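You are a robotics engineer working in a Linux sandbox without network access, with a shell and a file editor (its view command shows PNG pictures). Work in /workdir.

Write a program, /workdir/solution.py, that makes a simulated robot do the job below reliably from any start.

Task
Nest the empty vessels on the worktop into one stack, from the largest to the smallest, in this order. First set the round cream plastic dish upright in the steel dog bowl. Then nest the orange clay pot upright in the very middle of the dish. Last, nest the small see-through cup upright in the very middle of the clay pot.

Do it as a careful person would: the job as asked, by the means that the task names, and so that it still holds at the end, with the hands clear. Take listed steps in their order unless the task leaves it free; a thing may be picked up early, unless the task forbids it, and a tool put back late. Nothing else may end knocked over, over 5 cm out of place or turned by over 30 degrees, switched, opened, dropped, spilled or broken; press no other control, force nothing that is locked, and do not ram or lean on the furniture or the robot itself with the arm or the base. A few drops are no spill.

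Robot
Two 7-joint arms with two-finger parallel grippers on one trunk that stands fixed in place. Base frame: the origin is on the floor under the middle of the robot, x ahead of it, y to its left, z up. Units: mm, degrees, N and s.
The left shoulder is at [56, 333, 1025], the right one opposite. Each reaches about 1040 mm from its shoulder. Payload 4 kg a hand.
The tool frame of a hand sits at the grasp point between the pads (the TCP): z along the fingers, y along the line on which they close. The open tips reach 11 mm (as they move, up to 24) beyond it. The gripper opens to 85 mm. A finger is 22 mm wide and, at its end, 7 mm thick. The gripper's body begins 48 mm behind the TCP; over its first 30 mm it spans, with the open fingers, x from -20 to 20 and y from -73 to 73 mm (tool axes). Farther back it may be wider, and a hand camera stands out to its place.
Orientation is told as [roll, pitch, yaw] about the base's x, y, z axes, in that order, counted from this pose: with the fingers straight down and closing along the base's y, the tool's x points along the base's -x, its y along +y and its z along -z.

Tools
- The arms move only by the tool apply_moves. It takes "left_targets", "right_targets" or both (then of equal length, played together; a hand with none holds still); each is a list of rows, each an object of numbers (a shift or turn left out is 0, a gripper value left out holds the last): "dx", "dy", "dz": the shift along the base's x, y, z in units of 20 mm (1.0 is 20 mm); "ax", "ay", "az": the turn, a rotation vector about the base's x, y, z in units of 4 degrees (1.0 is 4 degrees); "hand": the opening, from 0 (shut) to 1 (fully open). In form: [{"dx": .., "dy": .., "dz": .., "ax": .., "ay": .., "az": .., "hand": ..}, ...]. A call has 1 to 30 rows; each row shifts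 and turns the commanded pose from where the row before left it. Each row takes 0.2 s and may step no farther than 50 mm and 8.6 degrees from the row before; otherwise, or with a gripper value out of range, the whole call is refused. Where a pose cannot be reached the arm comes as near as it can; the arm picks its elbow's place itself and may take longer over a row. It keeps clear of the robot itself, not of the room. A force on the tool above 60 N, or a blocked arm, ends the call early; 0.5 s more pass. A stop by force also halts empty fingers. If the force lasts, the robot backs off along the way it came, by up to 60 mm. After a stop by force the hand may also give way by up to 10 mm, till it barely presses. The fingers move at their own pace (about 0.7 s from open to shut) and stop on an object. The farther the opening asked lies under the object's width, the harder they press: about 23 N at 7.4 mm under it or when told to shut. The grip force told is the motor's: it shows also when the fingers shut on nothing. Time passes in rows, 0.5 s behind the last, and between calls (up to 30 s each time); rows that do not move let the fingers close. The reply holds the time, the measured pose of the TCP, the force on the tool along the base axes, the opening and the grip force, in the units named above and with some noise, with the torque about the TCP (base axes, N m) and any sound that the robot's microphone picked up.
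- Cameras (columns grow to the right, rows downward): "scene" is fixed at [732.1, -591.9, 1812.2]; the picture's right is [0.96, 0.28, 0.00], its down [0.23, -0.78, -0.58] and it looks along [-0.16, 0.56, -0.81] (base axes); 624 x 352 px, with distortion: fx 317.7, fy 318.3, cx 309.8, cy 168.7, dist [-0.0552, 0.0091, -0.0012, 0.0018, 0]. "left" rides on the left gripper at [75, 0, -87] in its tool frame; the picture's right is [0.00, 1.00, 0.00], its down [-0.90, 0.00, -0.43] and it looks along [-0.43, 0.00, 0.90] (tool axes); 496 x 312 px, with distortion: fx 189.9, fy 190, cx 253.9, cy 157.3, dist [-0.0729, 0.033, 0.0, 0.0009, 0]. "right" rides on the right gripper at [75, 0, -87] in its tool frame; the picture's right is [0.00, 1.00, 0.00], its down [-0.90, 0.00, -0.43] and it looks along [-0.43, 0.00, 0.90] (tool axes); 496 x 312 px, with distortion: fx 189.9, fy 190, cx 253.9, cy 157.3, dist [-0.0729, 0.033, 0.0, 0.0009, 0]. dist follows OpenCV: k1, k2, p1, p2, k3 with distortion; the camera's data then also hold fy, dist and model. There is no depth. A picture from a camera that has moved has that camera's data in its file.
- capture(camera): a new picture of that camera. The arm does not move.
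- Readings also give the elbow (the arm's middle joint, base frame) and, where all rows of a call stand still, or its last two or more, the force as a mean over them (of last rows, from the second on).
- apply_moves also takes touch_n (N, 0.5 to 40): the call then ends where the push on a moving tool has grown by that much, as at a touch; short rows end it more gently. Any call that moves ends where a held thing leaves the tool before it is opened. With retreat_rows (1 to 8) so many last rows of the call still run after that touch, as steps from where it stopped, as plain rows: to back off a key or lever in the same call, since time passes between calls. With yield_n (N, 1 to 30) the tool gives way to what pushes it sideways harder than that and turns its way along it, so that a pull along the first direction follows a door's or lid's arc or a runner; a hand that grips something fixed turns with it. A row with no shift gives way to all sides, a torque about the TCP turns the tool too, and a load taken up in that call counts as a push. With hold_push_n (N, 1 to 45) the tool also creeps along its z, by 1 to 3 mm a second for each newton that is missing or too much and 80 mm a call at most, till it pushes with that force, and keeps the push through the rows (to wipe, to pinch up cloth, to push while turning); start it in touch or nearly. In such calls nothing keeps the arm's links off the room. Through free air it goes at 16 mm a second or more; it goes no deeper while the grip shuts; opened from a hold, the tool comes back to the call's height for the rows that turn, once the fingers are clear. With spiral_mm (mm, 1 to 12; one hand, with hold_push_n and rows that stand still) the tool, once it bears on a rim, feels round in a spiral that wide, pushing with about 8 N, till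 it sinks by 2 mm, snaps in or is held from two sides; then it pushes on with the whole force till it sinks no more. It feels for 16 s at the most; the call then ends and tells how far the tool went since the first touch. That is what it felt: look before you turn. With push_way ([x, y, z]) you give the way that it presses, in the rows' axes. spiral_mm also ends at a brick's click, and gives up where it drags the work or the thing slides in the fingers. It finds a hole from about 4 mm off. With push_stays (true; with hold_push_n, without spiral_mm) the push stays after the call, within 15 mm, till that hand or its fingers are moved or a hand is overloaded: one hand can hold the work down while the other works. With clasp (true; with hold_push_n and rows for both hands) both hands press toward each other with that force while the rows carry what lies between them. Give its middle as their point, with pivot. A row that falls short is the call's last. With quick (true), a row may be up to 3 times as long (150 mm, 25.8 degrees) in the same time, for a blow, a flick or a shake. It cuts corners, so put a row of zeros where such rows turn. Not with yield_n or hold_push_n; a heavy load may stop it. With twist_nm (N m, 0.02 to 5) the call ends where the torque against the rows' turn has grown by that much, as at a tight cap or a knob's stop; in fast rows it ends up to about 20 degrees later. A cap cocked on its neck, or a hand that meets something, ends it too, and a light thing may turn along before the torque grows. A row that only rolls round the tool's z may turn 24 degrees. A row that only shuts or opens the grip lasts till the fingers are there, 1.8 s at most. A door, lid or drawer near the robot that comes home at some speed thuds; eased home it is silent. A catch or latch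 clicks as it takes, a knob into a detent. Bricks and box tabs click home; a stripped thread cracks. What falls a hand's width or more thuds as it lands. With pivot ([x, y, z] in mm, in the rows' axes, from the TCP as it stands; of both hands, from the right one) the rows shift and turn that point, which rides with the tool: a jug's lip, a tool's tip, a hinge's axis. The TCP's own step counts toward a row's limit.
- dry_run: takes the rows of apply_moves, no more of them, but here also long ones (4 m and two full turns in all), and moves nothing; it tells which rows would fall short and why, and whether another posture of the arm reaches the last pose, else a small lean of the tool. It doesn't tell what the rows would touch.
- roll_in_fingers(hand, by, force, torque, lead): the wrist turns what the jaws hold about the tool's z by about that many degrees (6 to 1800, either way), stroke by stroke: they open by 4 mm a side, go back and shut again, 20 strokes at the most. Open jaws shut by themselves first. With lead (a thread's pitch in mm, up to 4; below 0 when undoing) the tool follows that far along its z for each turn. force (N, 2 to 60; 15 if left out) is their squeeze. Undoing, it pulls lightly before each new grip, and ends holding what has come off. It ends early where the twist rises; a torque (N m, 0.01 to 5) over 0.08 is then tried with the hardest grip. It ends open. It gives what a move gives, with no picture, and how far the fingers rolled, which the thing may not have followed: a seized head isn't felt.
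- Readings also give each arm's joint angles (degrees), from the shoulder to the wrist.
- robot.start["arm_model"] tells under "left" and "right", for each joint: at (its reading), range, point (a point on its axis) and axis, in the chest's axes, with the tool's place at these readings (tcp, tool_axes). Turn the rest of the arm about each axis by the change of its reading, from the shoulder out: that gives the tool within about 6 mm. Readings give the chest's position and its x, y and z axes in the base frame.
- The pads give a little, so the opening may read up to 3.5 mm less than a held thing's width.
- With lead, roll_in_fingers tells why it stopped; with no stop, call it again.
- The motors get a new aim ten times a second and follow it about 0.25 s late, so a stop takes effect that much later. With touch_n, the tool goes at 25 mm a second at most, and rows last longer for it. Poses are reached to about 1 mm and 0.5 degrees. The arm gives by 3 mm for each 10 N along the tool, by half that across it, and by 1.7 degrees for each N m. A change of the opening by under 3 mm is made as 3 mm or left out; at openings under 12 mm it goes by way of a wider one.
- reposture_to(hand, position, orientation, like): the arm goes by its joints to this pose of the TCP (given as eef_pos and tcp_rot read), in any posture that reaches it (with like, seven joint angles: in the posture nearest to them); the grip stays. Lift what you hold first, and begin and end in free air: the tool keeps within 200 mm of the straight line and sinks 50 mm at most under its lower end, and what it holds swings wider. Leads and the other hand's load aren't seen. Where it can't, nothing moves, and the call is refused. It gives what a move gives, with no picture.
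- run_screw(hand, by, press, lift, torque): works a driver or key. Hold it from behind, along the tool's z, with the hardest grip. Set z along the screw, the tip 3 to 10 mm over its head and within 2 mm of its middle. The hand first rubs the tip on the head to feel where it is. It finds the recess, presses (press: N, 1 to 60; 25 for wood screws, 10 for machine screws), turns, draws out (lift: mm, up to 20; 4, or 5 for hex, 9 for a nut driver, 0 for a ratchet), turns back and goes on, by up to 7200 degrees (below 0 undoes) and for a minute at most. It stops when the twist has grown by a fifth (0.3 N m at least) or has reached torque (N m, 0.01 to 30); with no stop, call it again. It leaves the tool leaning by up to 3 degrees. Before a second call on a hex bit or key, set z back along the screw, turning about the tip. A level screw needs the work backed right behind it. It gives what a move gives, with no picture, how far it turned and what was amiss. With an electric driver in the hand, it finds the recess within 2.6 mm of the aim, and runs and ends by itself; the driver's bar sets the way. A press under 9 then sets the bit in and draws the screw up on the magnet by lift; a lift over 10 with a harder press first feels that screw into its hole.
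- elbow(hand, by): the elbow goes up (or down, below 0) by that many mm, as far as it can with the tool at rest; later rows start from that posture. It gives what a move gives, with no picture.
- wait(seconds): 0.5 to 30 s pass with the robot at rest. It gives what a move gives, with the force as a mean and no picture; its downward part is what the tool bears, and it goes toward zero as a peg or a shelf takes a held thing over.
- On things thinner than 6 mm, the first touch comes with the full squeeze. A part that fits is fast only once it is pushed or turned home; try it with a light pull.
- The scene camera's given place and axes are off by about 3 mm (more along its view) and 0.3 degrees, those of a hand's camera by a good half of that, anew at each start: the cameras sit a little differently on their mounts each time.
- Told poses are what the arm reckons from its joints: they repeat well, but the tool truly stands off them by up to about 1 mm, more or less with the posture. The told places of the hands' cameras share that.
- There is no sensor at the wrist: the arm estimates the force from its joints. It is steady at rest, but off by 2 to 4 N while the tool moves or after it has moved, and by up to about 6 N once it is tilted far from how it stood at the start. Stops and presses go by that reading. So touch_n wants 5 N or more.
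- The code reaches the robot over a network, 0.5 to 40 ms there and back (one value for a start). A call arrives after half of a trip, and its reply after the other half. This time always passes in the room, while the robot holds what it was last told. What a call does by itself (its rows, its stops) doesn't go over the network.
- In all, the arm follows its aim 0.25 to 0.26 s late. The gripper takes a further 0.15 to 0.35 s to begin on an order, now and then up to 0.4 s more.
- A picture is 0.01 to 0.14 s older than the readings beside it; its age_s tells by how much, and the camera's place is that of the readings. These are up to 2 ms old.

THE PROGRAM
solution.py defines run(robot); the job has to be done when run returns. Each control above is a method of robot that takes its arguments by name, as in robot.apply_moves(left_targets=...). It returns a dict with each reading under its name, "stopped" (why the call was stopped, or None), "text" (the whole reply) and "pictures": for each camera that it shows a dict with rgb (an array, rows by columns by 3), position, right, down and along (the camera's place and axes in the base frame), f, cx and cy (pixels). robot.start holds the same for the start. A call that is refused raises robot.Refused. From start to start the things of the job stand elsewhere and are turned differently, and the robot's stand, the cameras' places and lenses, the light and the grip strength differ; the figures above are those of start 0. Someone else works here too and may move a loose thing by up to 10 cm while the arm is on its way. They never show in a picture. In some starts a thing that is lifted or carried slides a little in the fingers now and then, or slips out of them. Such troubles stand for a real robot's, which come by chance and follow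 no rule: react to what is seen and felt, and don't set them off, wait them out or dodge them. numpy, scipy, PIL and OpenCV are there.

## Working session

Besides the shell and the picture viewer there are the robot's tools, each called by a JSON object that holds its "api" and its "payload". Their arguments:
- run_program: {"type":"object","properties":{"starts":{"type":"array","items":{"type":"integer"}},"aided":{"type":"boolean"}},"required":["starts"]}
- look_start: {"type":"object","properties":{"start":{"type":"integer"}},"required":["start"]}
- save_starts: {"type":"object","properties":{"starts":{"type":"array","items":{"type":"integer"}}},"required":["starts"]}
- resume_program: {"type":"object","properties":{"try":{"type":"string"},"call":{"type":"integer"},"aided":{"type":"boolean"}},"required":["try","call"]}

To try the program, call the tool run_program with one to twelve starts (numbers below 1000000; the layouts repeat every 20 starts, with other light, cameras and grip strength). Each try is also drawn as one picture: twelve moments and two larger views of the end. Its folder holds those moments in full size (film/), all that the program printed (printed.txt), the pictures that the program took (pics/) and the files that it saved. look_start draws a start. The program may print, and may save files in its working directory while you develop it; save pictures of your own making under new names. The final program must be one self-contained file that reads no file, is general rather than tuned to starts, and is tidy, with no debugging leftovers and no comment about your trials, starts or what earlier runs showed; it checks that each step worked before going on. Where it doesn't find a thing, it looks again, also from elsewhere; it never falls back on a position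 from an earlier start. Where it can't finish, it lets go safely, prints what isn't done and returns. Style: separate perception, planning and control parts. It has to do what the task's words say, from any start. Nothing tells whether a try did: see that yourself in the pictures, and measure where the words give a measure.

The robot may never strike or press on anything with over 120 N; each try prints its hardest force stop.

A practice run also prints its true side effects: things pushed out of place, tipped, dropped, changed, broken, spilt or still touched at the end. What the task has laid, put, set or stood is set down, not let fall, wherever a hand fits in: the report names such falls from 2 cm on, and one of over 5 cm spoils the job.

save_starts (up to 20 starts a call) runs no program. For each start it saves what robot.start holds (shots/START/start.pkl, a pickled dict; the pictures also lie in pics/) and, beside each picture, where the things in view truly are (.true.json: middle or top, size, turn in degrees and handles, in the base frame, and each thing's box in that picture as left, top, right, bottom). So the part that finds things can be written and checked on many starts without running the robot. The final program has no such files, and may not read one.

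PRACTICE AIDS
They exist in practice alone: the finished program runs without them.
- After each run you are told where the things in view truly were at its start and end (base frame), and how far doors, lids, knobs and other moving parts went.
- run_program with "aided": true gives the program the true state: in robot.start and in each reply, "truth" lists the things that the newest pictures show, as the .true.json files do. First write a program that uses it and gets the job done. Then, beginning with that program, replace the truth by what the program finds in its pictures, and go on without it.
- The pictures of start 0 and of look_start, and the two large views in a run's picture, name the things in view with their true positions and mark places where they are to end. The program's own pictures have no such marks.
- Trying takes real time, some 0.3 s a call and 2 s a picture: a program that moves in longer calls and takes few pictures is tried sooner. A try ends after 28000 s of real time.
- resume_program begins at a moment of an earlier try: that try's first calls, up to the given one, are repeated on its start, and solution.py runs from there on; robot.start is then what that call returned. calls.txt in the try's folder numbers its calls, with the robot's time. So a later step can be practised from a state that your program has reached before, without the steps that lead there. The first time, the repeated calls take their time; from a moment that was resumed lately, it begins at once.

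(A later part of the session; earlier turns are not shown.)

{"api": "run_program", "payload": {"starts": [95512,408873,2634,761255,18776,530917,64098,287339]}}

```text
start 95512: the program ran to its end; ended at 354 s after 165 calls; force stops 0; side effects: none; picture: runs/027_start95512/film.png
truly, at the start (base frame, mm): soaking dish middle [695.0, 225.0, 934.0], turned -90.0 degrees; dog bowl middle [423.0, -302.0, 937.0], turned -96.0 degrees; clay pot middle [567.0, 0.0, 950.0], turned 0.0 degrees; dosing cup middle [667.0, 33.0, 939.0], turned -22.0 degrees; washer programme dial middle [305.0, -156.0, 809.0], turned to 0.0 degrees (shut 0.0, open 315.0); washer delay key middle [303.0, -50.0, 790.0], slid to -0.0 (shut 0.0, open 2.0); iron plug middle [574.0, 251.0, 925.0], turned -140.0 degrees; washer start key middle [304.0, -246.0, 796.0], slid to -0.0 (shut 0.0, open 2.0); washer extra rinse key middle [303.0, -2.0, 790.0], slid to -0.0 (shut 0.0, open 2.0); iron cord middle [657.0, 276.0, 991.0]; washer spin key middle [303.0, 41.0, 790.0], slid to -0.0 (shut 0.0, open 2.0); washer temperature key middle [303.0, 76.0, 790.0], slid to -0.0 (shut 0.0, open 2.0); soap drawer middle [382.0, 207.0, 790.0], slid to 0.0 (shut 0.0, open 190.0)
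truly, at the end (base frame, mm): soaking dish middle [424.0, -302.0, 938.0], turned -66.0 degrees; dog bowl middle [423.0, -302.0, 937.0], turned -96.0 degrees; clay pot middle [425.0, -302.0, 958.0], turned 3.0 degrees; dosing cup middle [425.0, -303.0, 951.0], turned -26.0 degrees; iron cord middle [657.0, 276.0, 991.0]; iron plug middle [574.0, 251.0, 925.0], turned -140.0 degrees
truly, parts that move: washer programme dial turns from 0 (shut) to 315 (open) degrees: 0 at the start, 0 to 0 on the way, 0 at the end; washer delay key slides from 0 (shut) to 2 (open) mm: -0 at the start, -0 to -0 on the way, -0 at the end; washer start key slides from 0 (shut) to 2 (open) mm: -0 at the start, -0 to -0 on the way, -0 at the end; washer extra rinse key slides from 0 (shut) to 2 (open) mm: -0 at the start, -0 to -0 on the way, -0 at the end; washer spin key slides from 0 (shut) to 2 (open) mm: -0 at the start, -0 to -0 on the way, -0 at the end; washer temperature key slides from 0 (shut) to 2 (open) mm: -0 at the start, -0 to -0 on the way, -0 at the end; soap drawer slides from 0 (shut) to 190 (open) mm: 0 at the start, 0 to 0 on the way, 0 at the end; black iron heat dial turns from 0 (shut) to 240 (open) degrees: 0 at the start, 0 to 0 on the way, 0 at the end
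Looking again: the cup or something near it has been moved.
The stack is complete.

start 408873: the program ran to its end; ended at 266 s after 143 calls; force stops 0; side effects: none; picture: runs/027_start408873/film.png
truly, at the start (base frame, mm): soaking dish middle [795.0, 225.0, 934.0], turned -90.0 degrees; dog bowl middle [559.0, -307.0, 937.0], turned -121.0 degrees; clay pot middle [464.0, 168.0, 950.0], turned 26.0 degrees; dosing cup middle [686.0, 14.0, 939.0], turned 0.0 degrees; washer programme dial middle [405.0, -156.0, 809.0], turned to 0.0 degrees (shut 0.0, open 315.0); washer delay key middle [403.0, -50.0, 790.0], slid to -0.0 (shut 0.0, open 2.0); washer extra rinse key middle [403.0, -2.0, 790.0], slid to -0.0 (shut 0.0, open 2.0); washer spin key middle [403.0, 41.0, 790.0], slid to -0.0 (shut 0.0, open 2.0); washer start key middle [404.0, -246.0, 796.0], slid to -0.0 (shut 0.0, open 2.0); washer temperature key middle [403.0, 76.0, 790.0], slid to -0.0 (shut 0.0, open 2.0)
truly, at the end (base frame, mm): soaking dish middle [558.0, -308.0, 938.0], turned -99.0 degrees; dog bowl middle [559.0, -307.0, 937.0], turned -121.0 degrees; clay pot middle [559.0, -308.0, 958.0], turned 36.0 degrees; dosing cup middle [558.0, -309.0, 951.0], turned 0.0 degrees
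truly, parts that move: washer programme dial turns from 0 (shut) to 315 (open) degrees: 0 at the start, 0 to 0 on the way, 0 at the end; washer delay key slides from 0 (shut) to 2 (open) mm: -0 at the start, -0 to -0 on the way, -0 at the end; washer extra rinse key slides from 0 (shut) to 2 (open) mm: -0 at the start, -0 to -0 on the way, -0 at the end; washer spin key slides from 0 (shut) to 2 (open) mm: -0 at the start, -0 to -0 on the way, -0 at the end; washer start key slides from 0 (shut) to 2 (open) mm: -0 at the start, -0 to -0 on the way, -0 at the end; washer temperature key slides from 0 (shut) to 2 (open) mm: -0 at the start, -0 to -0 on the way, -0 at the end; black iron heat dial turns from 0 (shut) to 240 (open) degrees: 0 at the start, 0 to 0 on the way, 0 at the end; soap drawer slides from 0 (shut) to 190 (open) mm: 0 at the start, 0 to 0 on the way, 0 at the end
The stack is complete.

start 2634: the program ran to its end; ended at 345 s after 190 calls; force stops 0; side effects: none; picture: runs/027_start2634/film.png
truly, at the start (base frame, mm): soaking dish middle [745.0, 225.0, 934.0], turned -90.0 degrees; dog bowl middle [423.0, -175.0, 937.0], turned 89.0 degrees; clay pot middle [400.0, 25.0, 950.0], turned 151.0 degrees; dosing cup middle [577.0, 65.0, 939.0], turned -30.0 degrees; washer programme dial middle [355.0, -156.0, 809.0], turned to 0.0 degrees (shut 0.0, open 315.0); washer delay key middle [353.0, -50.0, 790.0], slid to -0.0 (shut 0.0, open 2.0); washer extra rinse key middle [353.0, -2.0, 790.0], slid to -0.0 (shut 0.0, open 2.0); washer start key middle [354.0, -246.0, 796.0], slid to -0.0 (shut 0.0, open 2.0); washer spin key middle [353.0, 41.0, 790.0], slid to -0.0 (shut 0.0, open 2.0); iron plug middle [624.0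, 251.0, 925.0], turned -140.0 degrees; washer temperature key middle [353.0, 76.0, 790.0], slid to -0.0 (shut 0.0, open 2.0); soap drawer middle [432.0, 207.0, 790.0], slid to 0.0 (shut 0.0, open 190.0)
truly, at the end (base frame, mm): soaking dish middle [422.0, -177.0, 938.0], turned -79.0 degrees; dog bowl middle [423.0, -175.0, 937.0], turned 89.0 degrees; clay pot middle [421.0, -177.0, 958.0], turned 155.0 degrees; dosing cup middle [421.0, -177.0, 951.0], turned -31.0 degrees
truly, parts that move: washer programme dial turns from 0 (shut) to 315 (open) degrees: 0 at the start, 0 to 0 on the way, 0 at the end; washer delay key slides from 0 (shut) to 2 (open) mm: -0 at the start, -0 to -0 on the way, -0 at the end; washer extra rinse key slides from 0 (shut) to 2 (open) mm: -0 at the start, -0 to -0 on the way, -0 at the end; washer start key slides from 0 (shut) to 2 (open) mm: -0 at the start, -0 to -0 on the way, -0 at the end; washer spin key slides from 0 (shut) to 2 (open) mm: -0 at the start, -0 to -0 on the way, -0 at the end; washer temperature key slides from 0 (shut) to 2 (open) mm: -0 at the start, -0 to -0 on the way, -0 at the end; soap drawer slides from 0 (shut) to 190 (open) mm: 0 at the start, 0 to 0 on the way, 0 at the end; black iron heat dial turns from 0 (shut) to 240 (open) degrees: 0 at the start, 0 to 0 on the way, 0 at the end
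Looking again: the dish is not at the fingers.
Looking again: the clay pot or something near it has been moved.
The stack is complete.

start 761255: the program ran to its end; ended at 369 s after 196 calls; force stops 0; side effects: none; picture: runs/027_start761255/film.png
truly, at the start (base frame, mm): soaking dish middle [695.0, 225.0, 934.0], turned -90.0 degrees; dog bowl middle [536.0, -227.0, 937.0], turned -41.0 degrees; clay pot middle [500.0, 84.0, 950.0], turned 112.0 degrees; dosing cup middle [677.0, 15.0, 939.0], turned -161.0 degrees; iron plug middle [574.0, 252.0, 925.0], turned -140.0 degrees; washer programme dial middle [305.0, -156.0, 809.0], turned to 0.0 degrees (shut 0.0, open 315.0); iron cord middle [657.0, 277.0, 991.0]; soap drawer middle [382.0, 207.0, 790.0], slid to 0.0 (shut 0.0, open 190.0); washer delay key middle [303.0, -50.0, 790.0], slid to -0.0 (shut 0.0, open 2.0); washer temperature key middle [303.0, 76.0, 790.0], slid to -0.0 (shut 0.0, open 2.0); washer extra rinse key middle [303.0, -2.0, 790.0], slid to -0.0 (shut 0.0, open 2.0); washer spin key middle [303.0, 41.0, 790.0], slid to -0.0 (shut 0.0, open 2.0); washer start key middle [304.0, -246.0, 796.0], slid to -0.0 (shut 0.0, open 2.0)
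truly, at the end (base frame, mm): soaking dish middle [537.0, -226.0, 938.0], turned -90.0 degrees; dog bowl middle [536.0, -227.0, 937.0], turned -41.0 degrees; clay pot middle [536.0, -225.0, 958.0], turned 113.0 degrees; dosing cup middle [536.0, -225.0, 951.0], turned -169.0 degrees; iron cord middle [657.0, 276.0, 991.0]; iron plug middle [574.0, 252.0, 925.0], turned -140.0 degrees
truly, parts that move: washer programme dial turns from 0 (shut) to 315 (open) degrees: 0 at the start, 0 to 0 on the way, 0 at the end; soap drawer slides from 0 (shut) to 190 (open) mm: 0 at the start, 0 to 0 on the way, 0 at the end; washer delay key slides from 0 (shut) to 2 (open) mm: -0 at the start, -0 to -0 on the way, -0 at the end; washer temperature key slides from 0 (shut) to 2 (open) mm: -0 at the start, -0 to -0 on the way, -0 at the end; washer extra rinse key slides from 0 (shut) to 2 (open) mm: -0 at the start, -0 to -0 on the way, -0 at the end; washer spin key slides from 0 (shut) to 2 (open) mm: -0 at the start, -0 to -0 on the way, -0 at the end; washer start key slides from 0 (shut) to 2 (open) mm: -0 at the start, -0 to -0 on the way, -0 at the end; black iron heat dial turns from 0 (shut) to 240 (open) degrees: 0 at the start, 0 to 0 on the way, 0 at the end
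The stack is complete.

start 18776: the program ran to its end; ended at 269 s after 142 calls; force stops 0; side effects: none; picture: runs/027_start18776/film.png
truly, at the start (base frame, mm): soaking dish middle [745.0, 225.0, 934.0], turned -90.0 degrees; dog bowl middle [575.0, -218.0, 937.0], turned 75.0 degrees; clay pot middle [398.0, 24.0, 950.0], turned 86.0 degrees; dosing cup middle [638.0, 102.0, 939.0], turned 81.0 degrees; washer programme dial middle [355.0, -156.0, 809.0], turned to 0.0 degrees (shut 0.0, open 315.0); washer delay key middle [353.0, -50.0, 790.0], slid to -0.0 (shut 0.0, open 2.0); washer extra rinse key middle [353.0, -2.0, 790.0], slid to -0.0 (shut 0.0, open 2.0); washer start key middle [354.0, -246.0, 796.0], slid to -0.0 (shut 0.0, open 2.0); washer spin key middle [353.0, 41.0, 790.0], slid to -0.0 (shut 0.0, open 2.0); iron plug middle [624.0, 251.0, 925.0], turned -140.0 degrees; soap drawer middle [432.0, 207.0, 790.0], slid to 0.0 (shut 0.0, open 190.0); washer temperature key middle [353.0, 76.0, 790.0], slid to -0.0 (shut 0.0, open 2.0); iron cord middle [707.0, 276.0, 991.0]
truly, at the end (base frame, mm): soaking dish middle [573.0, -218.0, 938.0], turned -107.0 degrees; dog bowl middle [575.0, -218.0, 937.0], turned 75.0 degrees; clay pot middle [572.0, -217.0, 958.0], turned 87.0 degrees; dosing cup middle [572.0, -217.0, 951.0], turned 89.0 degrees
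truly, parts that move: washer programme dial turns from 0 (shut) to 315 (open) degrees: 0 at the start, 0 to 0 on the way, 0 at the end; washer delay key slides from 0 (shut) to 2 (open) mm: -0 at the start, -0 to -0 on the way, -0 at the end; washer extra rinse key slides from 0 (shut) to 2 (open) mm: -0 at the start, -0 to -0 on the way, -0 at the end; washer start key slides from 0 (shut) to 2 (open) mm: -0 at the start, -0 to -0 on the way, -0 at the end; washer spin key slides from 0 (shut) to 2 (open) mm: -0 at the start, -0 to -0 on the way, -0 at the end; soap drawer slides from 0 (shut) to 190 (open) mm: 0 at the start, 0 to 0 on the way, 0 at the end; washer temperature key slides from 0 (shut) to 2 (open) mm: -0 at the start, -0 to -0 on the way, -0 at the end; black iron heat dial turns from 0 (shut) to 240 (open) degrees: 0 at the start, 0 to 0 on the way, 0 at the end
The stack is complete.

start 530917: the program ran to its end; ended at 353 s after 183 calls; force stops 0; side effects: none; picture: runs/027_start530917/film.png
truly, at the start (base frame, mm): soaking dish middle [745.0, 225.0, 934.0], turned -90.0 degrees; dog bowl middle [673.0, -217.0, 937.0], turned 116.0 degrees; clay pot middle [459.0, 196.0, 950.0], turned 84.0 degrees; dosing cup middle [521.0, 51.0, 939.0], turned -171.0 degrees; washer programme dial middle [355.0, -156.0, 809.0], turned to 0.0 degrees (shut 0.0, open 315.0); washer delay key middle [353.0, -50.0, 790.0], slid to -0.0 (shut 0.0, open 2.0); washer extra rinse key middle [353.0, -2.0, 790.0], slid to -0.0 (shut 0.0, open 2.0); washer spin key middle [353.0, 41.0, 790.0], slid to -0.0 (shut 0.0, open 2.0); washer temperature key middle [353.0, 76.0, 790.0], slid to -0.0 (shut 0.0, open 2.0); iron plug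 middle [624.0, 252.0, 925.0], turned -140.0 degrees; soap drawer middle [432.0, 207.0, 790.0], slid to 0.0 (shut 0.0, open 190.0); washer start key middle [354.0, -246.0, 796.0], slid to -0.0 (shut 0.0, open 2.0)
truly, at the end (base frame, mm): soaking dish middle [674.0, -218.0, 938.0], turned -76.0 degrees; dog bowl middle [673.0, -217.0, 937.0], turned 116.0 degrees; clay pot middle [674.0, -219.0, 958.0], turned 86.0 degrees; dosing cup middle [673.0, -219.0, 951.0], turned -175.0 degrees
truly, parts that move: washer programme dial turns from 0 (shut) to 315 (open) degrees: 0 at the start, 0 to 0 on the way, 0 at the end; washer delay key slides from 0 (shut) to 2 (open) mm: -0 at the start, -0 to -0 on the way, -0 at the end; washer extra rinse key slides from 0 (shut) to 2 (open) mm: -0 at the start, -0 to -0 on the way, -0 at the end; washer spin key slides from 0 (shut) to 2 (open) mm: -0 at the start, -0 to -0 on the way, -0 at the end; washer temperature key slides from 0 (shut) to 2 (open) mm: -0 at the start, -0 to -0 on the way, -0 at the end; soap drawer slides from 0 (shut) to 190 (open) mm: 0 at the start, 0 to 0 on the way, 0 at the end; washer start key slides from 0 (shut) to 2 (open) mm: -0 at the start, -0 to -0 on the way, -0 at the end; washer spur switch turns from -10 (shut) to 10 (open) degrees: 10 at the start, 10 to 10 on the way, 10 at the end
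Looking again: the right hand did not arrive: stopped in row 12 (right hand): the held thing left the tool; the commanded pose is now the measured one.
The stack is complete.

start 64098: the program ran to its end; ended at 339 s after 196 calls; force stops 0; side effects: none; picture: runs/027_start64098/film.png
truly, at the start (base frame, mm): soaking dish middle [695.0, 275.0, 934.0], turned -90.0 degrees; dog bowl middle [401.0, -258.0, 937.0], turned 153.0 degrees; clay pot middle [439.0, 17.0, 950.0], turned 17.0 degrees; dosing cup middle [591.0, 61.0, 939.0], turned -122.0 degrees; washer programme dial middle [305.0, -106.0, 809.0], turned to 0.0 degrees (shut 0.0, open 315.0); washer start key middle [304.0, -196.0, 796.0], slid to -0.0 (shut 0.0, open 2.0); washer delay key middle [303.0, 0.0, 790.0], slid to -0.0 (shut 0.0, open 2.0); iron plug middle [574.0, 301.0, 925.0], turned -140.0 degrees; washer extra rinse key middle [303.0, 48.0, 790.0], slid to -0.0 (shut 0.0, open 2.0); iron cord middle [657.0, 326.0, 991.0]; washer spin key middle [303.0, 91.0, 790.0], slid to -0.0 (shut 0.0, open 2.0)
truly, at the end (base frame, mm): soaking dish middle [403.0, -258.0, 938.0], turned -65.0 degrees; dog bowl middle [401.0, -258.0, 937.0], turned 153.0 degrees; clay pot middle [404.0, -258.0, 958.0], turned 20.0 degrees; dosing cup middle [404.0, -258.0, 951.0], turned -120.0 degrees; iron cord middle [657.0, 326.0, 991.0]; iron plug middle [574.0, 301.0, 925.0], turned -140.0 degrees
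truly, parts that move: washer programme dial turns from 0 (shut) to 315 (open) degrees: 0 at the start, 0 to 0 on the way, 0 at the end; washer start key slides from 0 (shut) to 2 (open) mm: -0 at the start, -0 to -0 on the way, -0 at the end; washer delay key slides from 0 (shut) to 2 (open) mm: -0 at the start, -0 to -0 on the way, -0 at the end; washer extra rinse key slides from 0 (shut) to 2 (open) mm: -0 at the start, -0 to -0 on the way, -0 at the end; washer spin key slides from 0 (shut) to 2 (open) mm: -0 at the start, -0 to -0 on the way, -0 at the end; washer temperature key slides from 0 (shut) to 2 (open) mm: -0 at the start, -0 to -0 on the way, -0 at the end; black iron heat dial turns from 0 (shut) to 240 (open) degrees: 0 at the start, 0 to 0 on the way, 0 at the end; soap drawer slides from 0 (shut) to 190 (open) mm: 0 at the start, 0 to 0 on the way, 0 at the end
The stack is complete.

start 287339: the program ran to its end; ended at 297 s after 160 calls; force stops 0; side effects: none; picture: runs/027_start287339/film.png
truly, at the start (base frame, mm): soaking dish middle [695.0, 275.0, 934.0], turned -90.0 degrees; dog bowl middle [630.0, -279.0, 937.0], turned -154.0 degrees; clay pot middle [348.0, 88.0, 950.0], turned -33.0 degrees; dosing cup middle [663.0, 57.0, 939.0], turned -46.0 degrees; iron plug middle [574.0, 301.0, 925.0], turned -140.0 degrees; iron cord middle [657.0, 326.0, 991.0]; washer programme dial middle [305.0, -106.0, 809.0], turned to 0.0 degrees (shut 0.0, open 315.0); soap drawer middle [382.0, 257.0, 790.0], slid to 0.0 (shut 0.0, open 190.0); black iron heat dial middle [759.0, 403.0, 1030.0], turned to 0.0 degrees (shut 0.0, open 240.0); bleach cap middle [818.0, 312.0, 1178.0], turned -66.0 degrees
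truly, at the end (base frame, mm): soaking dish middle [631.0, -280.0, 938.0], turned -86.0 degrees; dog bowl middle [630.0, -279.0, 937.0], turned -154.0 degrees; clay pot middle [630.0, -280.0, 958.0], turned -41.0 degrees; dosing cup middle [630.0, -280.0, 951.0], turned -38.0 degrees; iron cord middle [657.0, 326.0, 991.0]; iron plug middle [574.0, 301.0, 925.0], turned -140.0 degrees
truly, parts that move: washer programme dial turns from 0 (shut) to 315 (open) degrees: 0 at the start, 0 to 0 on the way, 0 at the end; soap drawer slides from 0 (shut) to 190 (open) mm: 0 at the start, 0 to 0 on the way, 0 at the end; black iron heat dial turns from 0 (shut) to 240 (open) degrees: 0 at the start, 0 to 0 on the way, 0 at the end; washer spur switch turns from -10 (shut) to 10 (open) degrees: 10 at the start, 10 to 10 on the way, 10 at the end
Looking again: the clay pot or something near it has been moved.
The stack is complete.
```

```bash
cd /workdir; cmp solution.py dev/final_v1.py && echo same; for d in 027_start530917 027_start2634; do ls runs/$d/pics | grep png | sed 's/.png//; s/_right/r/; s/_left/l/; s/_scene/S/' | tr '\n' ' '; echo; done; python3 - <<'E'
import glob
from PIL import Image,ImageDraw
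rows=[(66124,['185_right','187_right','189_right','190_right','208_left']),(1946,['062_left','064_left','067_left','068_left','086_left'])]
M=Image.new('RGB',(5*300,2*189+4*240))
for r,(n,fs) in enumerate(rows):
    d=glob.glob(f'runs/026_start{n}')[0]
    for c,f in enumerate(fs):
        im=Image.open(f'{d}/pics/{f}.png').convert('RGB').resize((300,189)); ImageDraw.Draw(im).text((4,4),f'{n} {f}',fill='red'); M.paste(im,(c*300,r*189))
for i,d in enumerate(sorted(glob.glob('runs/02[67]_start*'))):
    im=Image.open(sorted(glob.glob(d+'/film/*.png'))[-1]).convert('RGB'); w,h=im.size
    im=im.crop((int(w*.25),int(h*.08),int(w*.9),h)).resize((300,240)); ImageDraw.Draw(im).text((4,4),d.split('start')[1],fill='red'); M.paste(im,(i%5*300,378+i//5*240))
M.save('/tmp/ev.png')
E
```

```text
same
000l 000r 000S 006S 009r 011r 017l 019l 027r 030r 032r 040S 045r 052l 060r 063r 065r 067r 070r 073r 076r 085S 090r 096l 103r 105r 107r 110r 112r 114r 120S 124r 131l 138r 140r 142r 144r 146r 149r 152r 157r 168r 172S 176r 182l 189r 191r 193r 195r 197r 199r 203r 210S 214r 
000l 000r 000S 005S 007l 010l 014l 017l 023r 026r 029r 031r 037S 039l 042l 047l 049l 056r 058r 061r 069S 071l 074l 078l 080l 084l 087l 089l 091l 094l 096l 100l 103l 111S 114l 116l 120l 122l 129r 131r 136S 138l 140l 144l 146l 149l 152l 154l 156l 159l 161l 163l 166l 171l 175S 178l 180l 183l 186l 189l 192l 194l 196l 198l 201l 203l 206l 216S 219l 221l 
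```

View /tmp/ev.png

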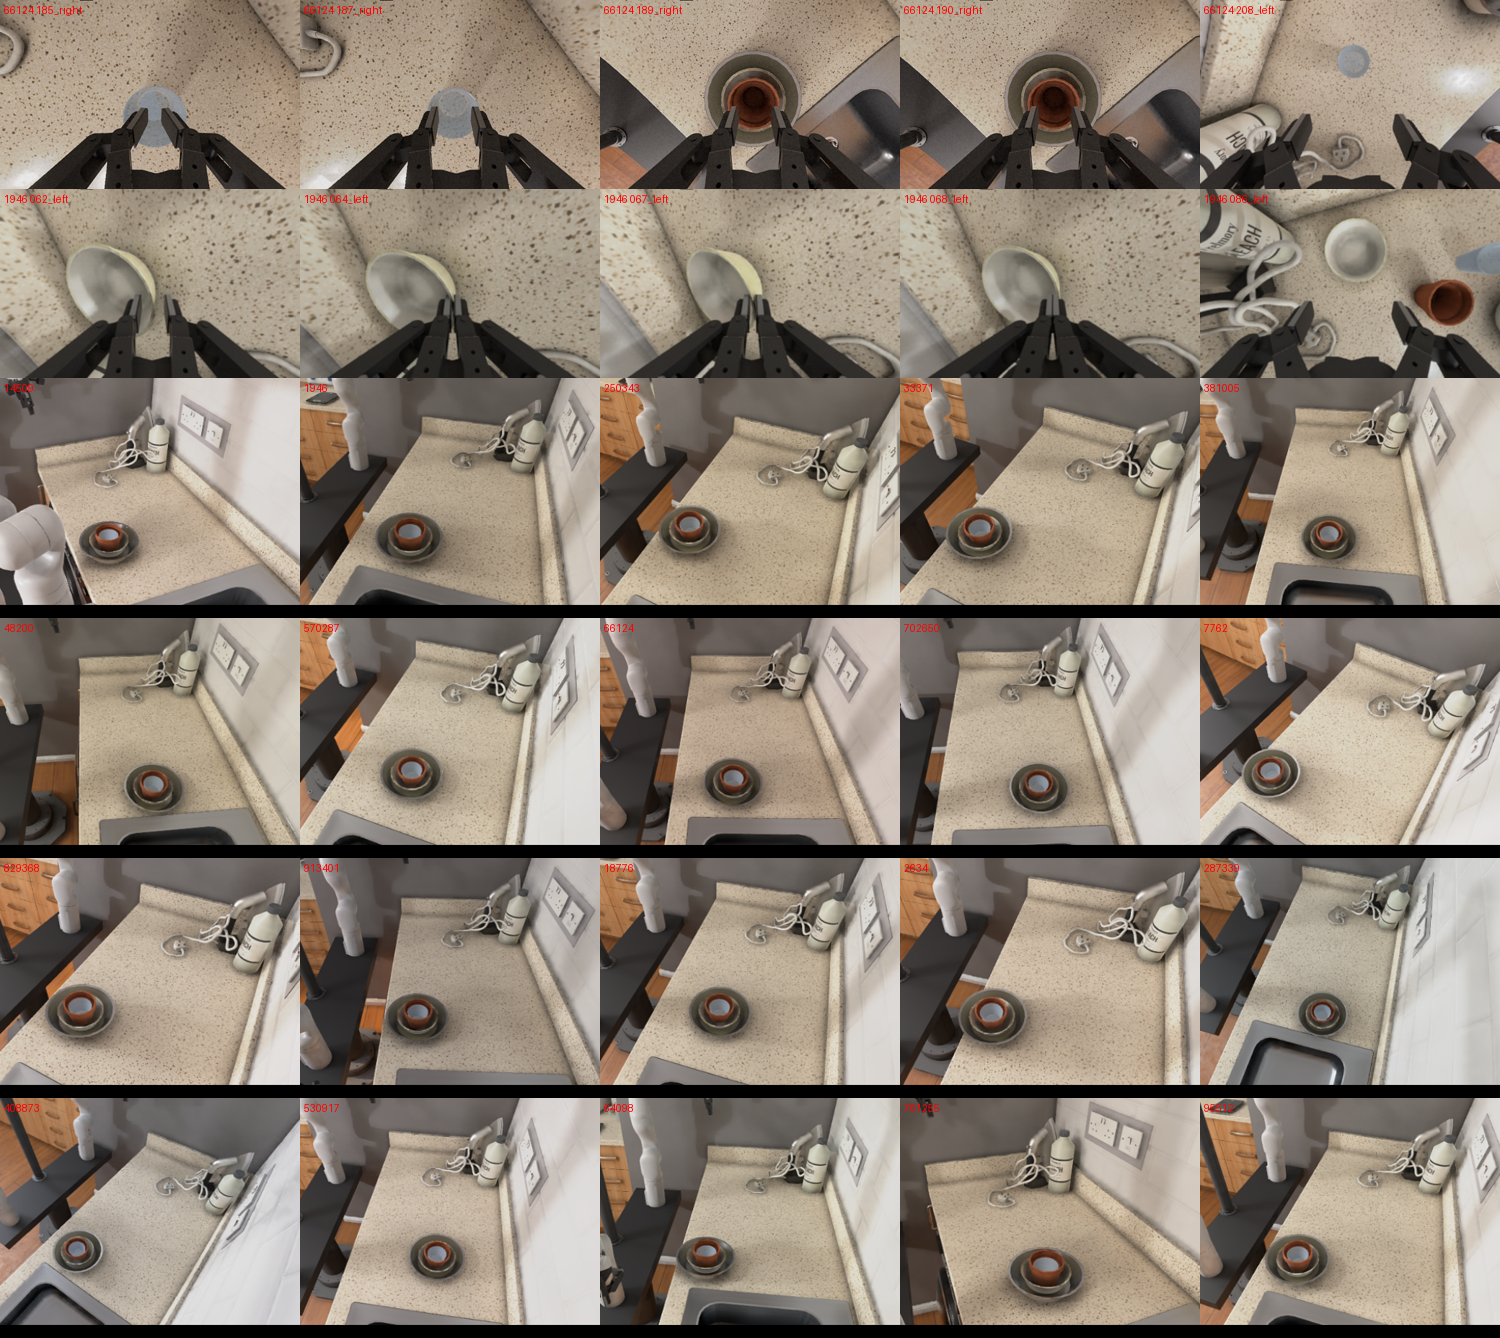

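```bash
cd /workdir && python3 - <<'E'
import glob
from PIL import Image,ImageDraw
rows=[(530917,['067_right','070_right','073_right','076_right','096_left']),(530917,['107_right','110_right','112_right','114_right','120_scene']),(2634,['023_right','026_right','029_right','031_right','037_scene']),(2634,['049_left','056_right','058_right','061_right','069_scene'])]
M=Image.new('RGB',(5*300,4*189))
for r,(n,fs) in enumerate(rows):
    d=glob.glob(f'runs/027_start{n}')[0]
    for c,f in enumerate(fs):
        im=Image.open(f'{d}/pics/{f}.png').convert('RGB').resize((300,189)); ImageDraw.Draw(im).text((4,4),f'{n} {f}',fill='red'); M.paste(im,(c*300,r*189))
M.save('/tmp/ev.png')
E
cat runs/02[4567]_start*/printed.txt | cut -c1-75 | sort | uniq -c; grep -l "has been moved" runs/02[4567]_start*/printed.txt | wc -l
```

```text
      6 Looking again: the clay pot or something near it has been moved.
      1 Looking again: the cup is not where the hand should hold it.
      4 Looking again: the cup or something near it has been moved.
      1 Looking again: the dish is not at the fingers.
      2 Looking again: the dish is not where the hand should hold it.
      1 Looking again: the dish or something near it has been moved.
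      1 Looking again: the left hand did not arrive: stopped in row 7 (left hand): 
      1 Looking again: the right hand did not arrive: stopped in row 1 (right hand)
      1 Looking again: the right hand did not arrive: stopped in row 12 (right hand
      1 Looking again: the right hand did not arrive: stopped in row 16 (right hand
     40 The stack is complete.
11
```

View /tmp/ev.png

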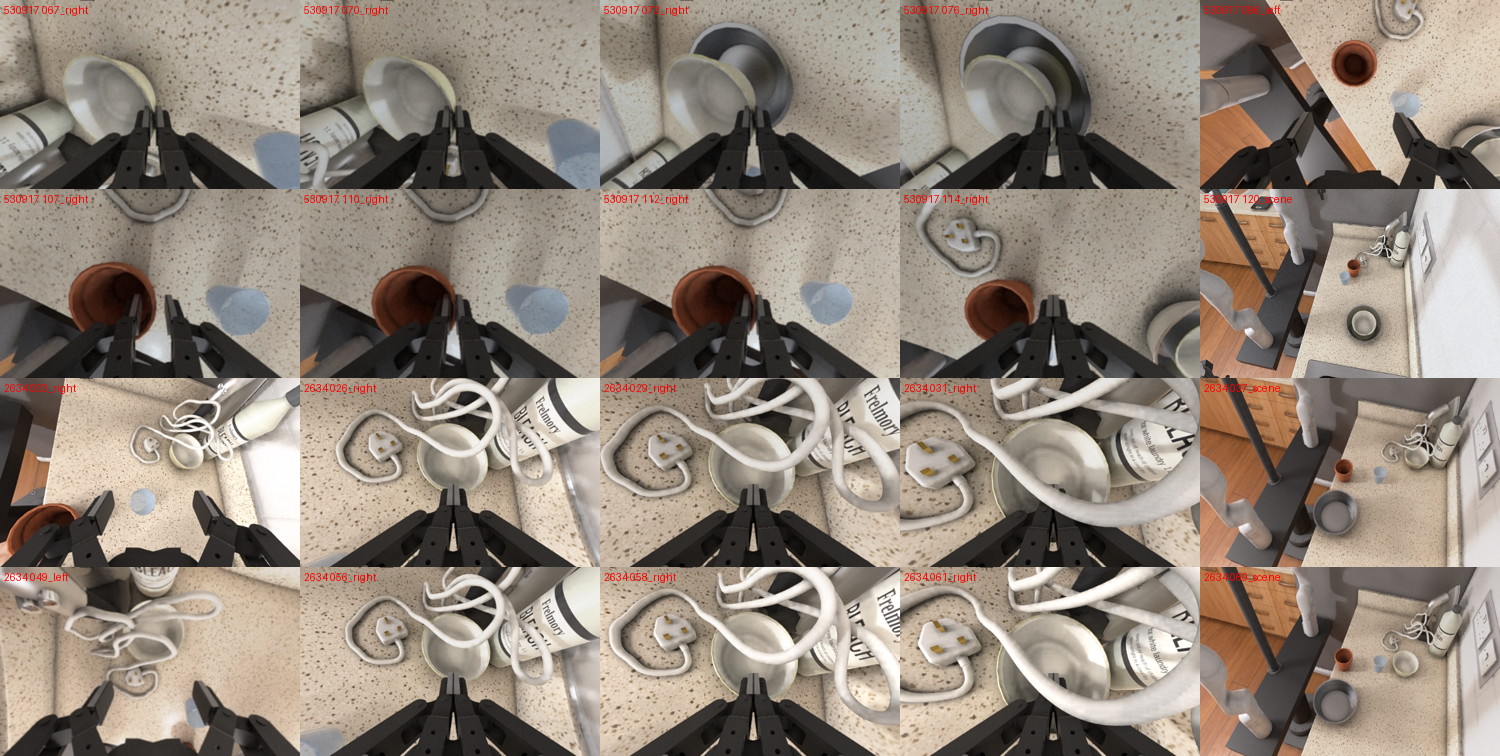

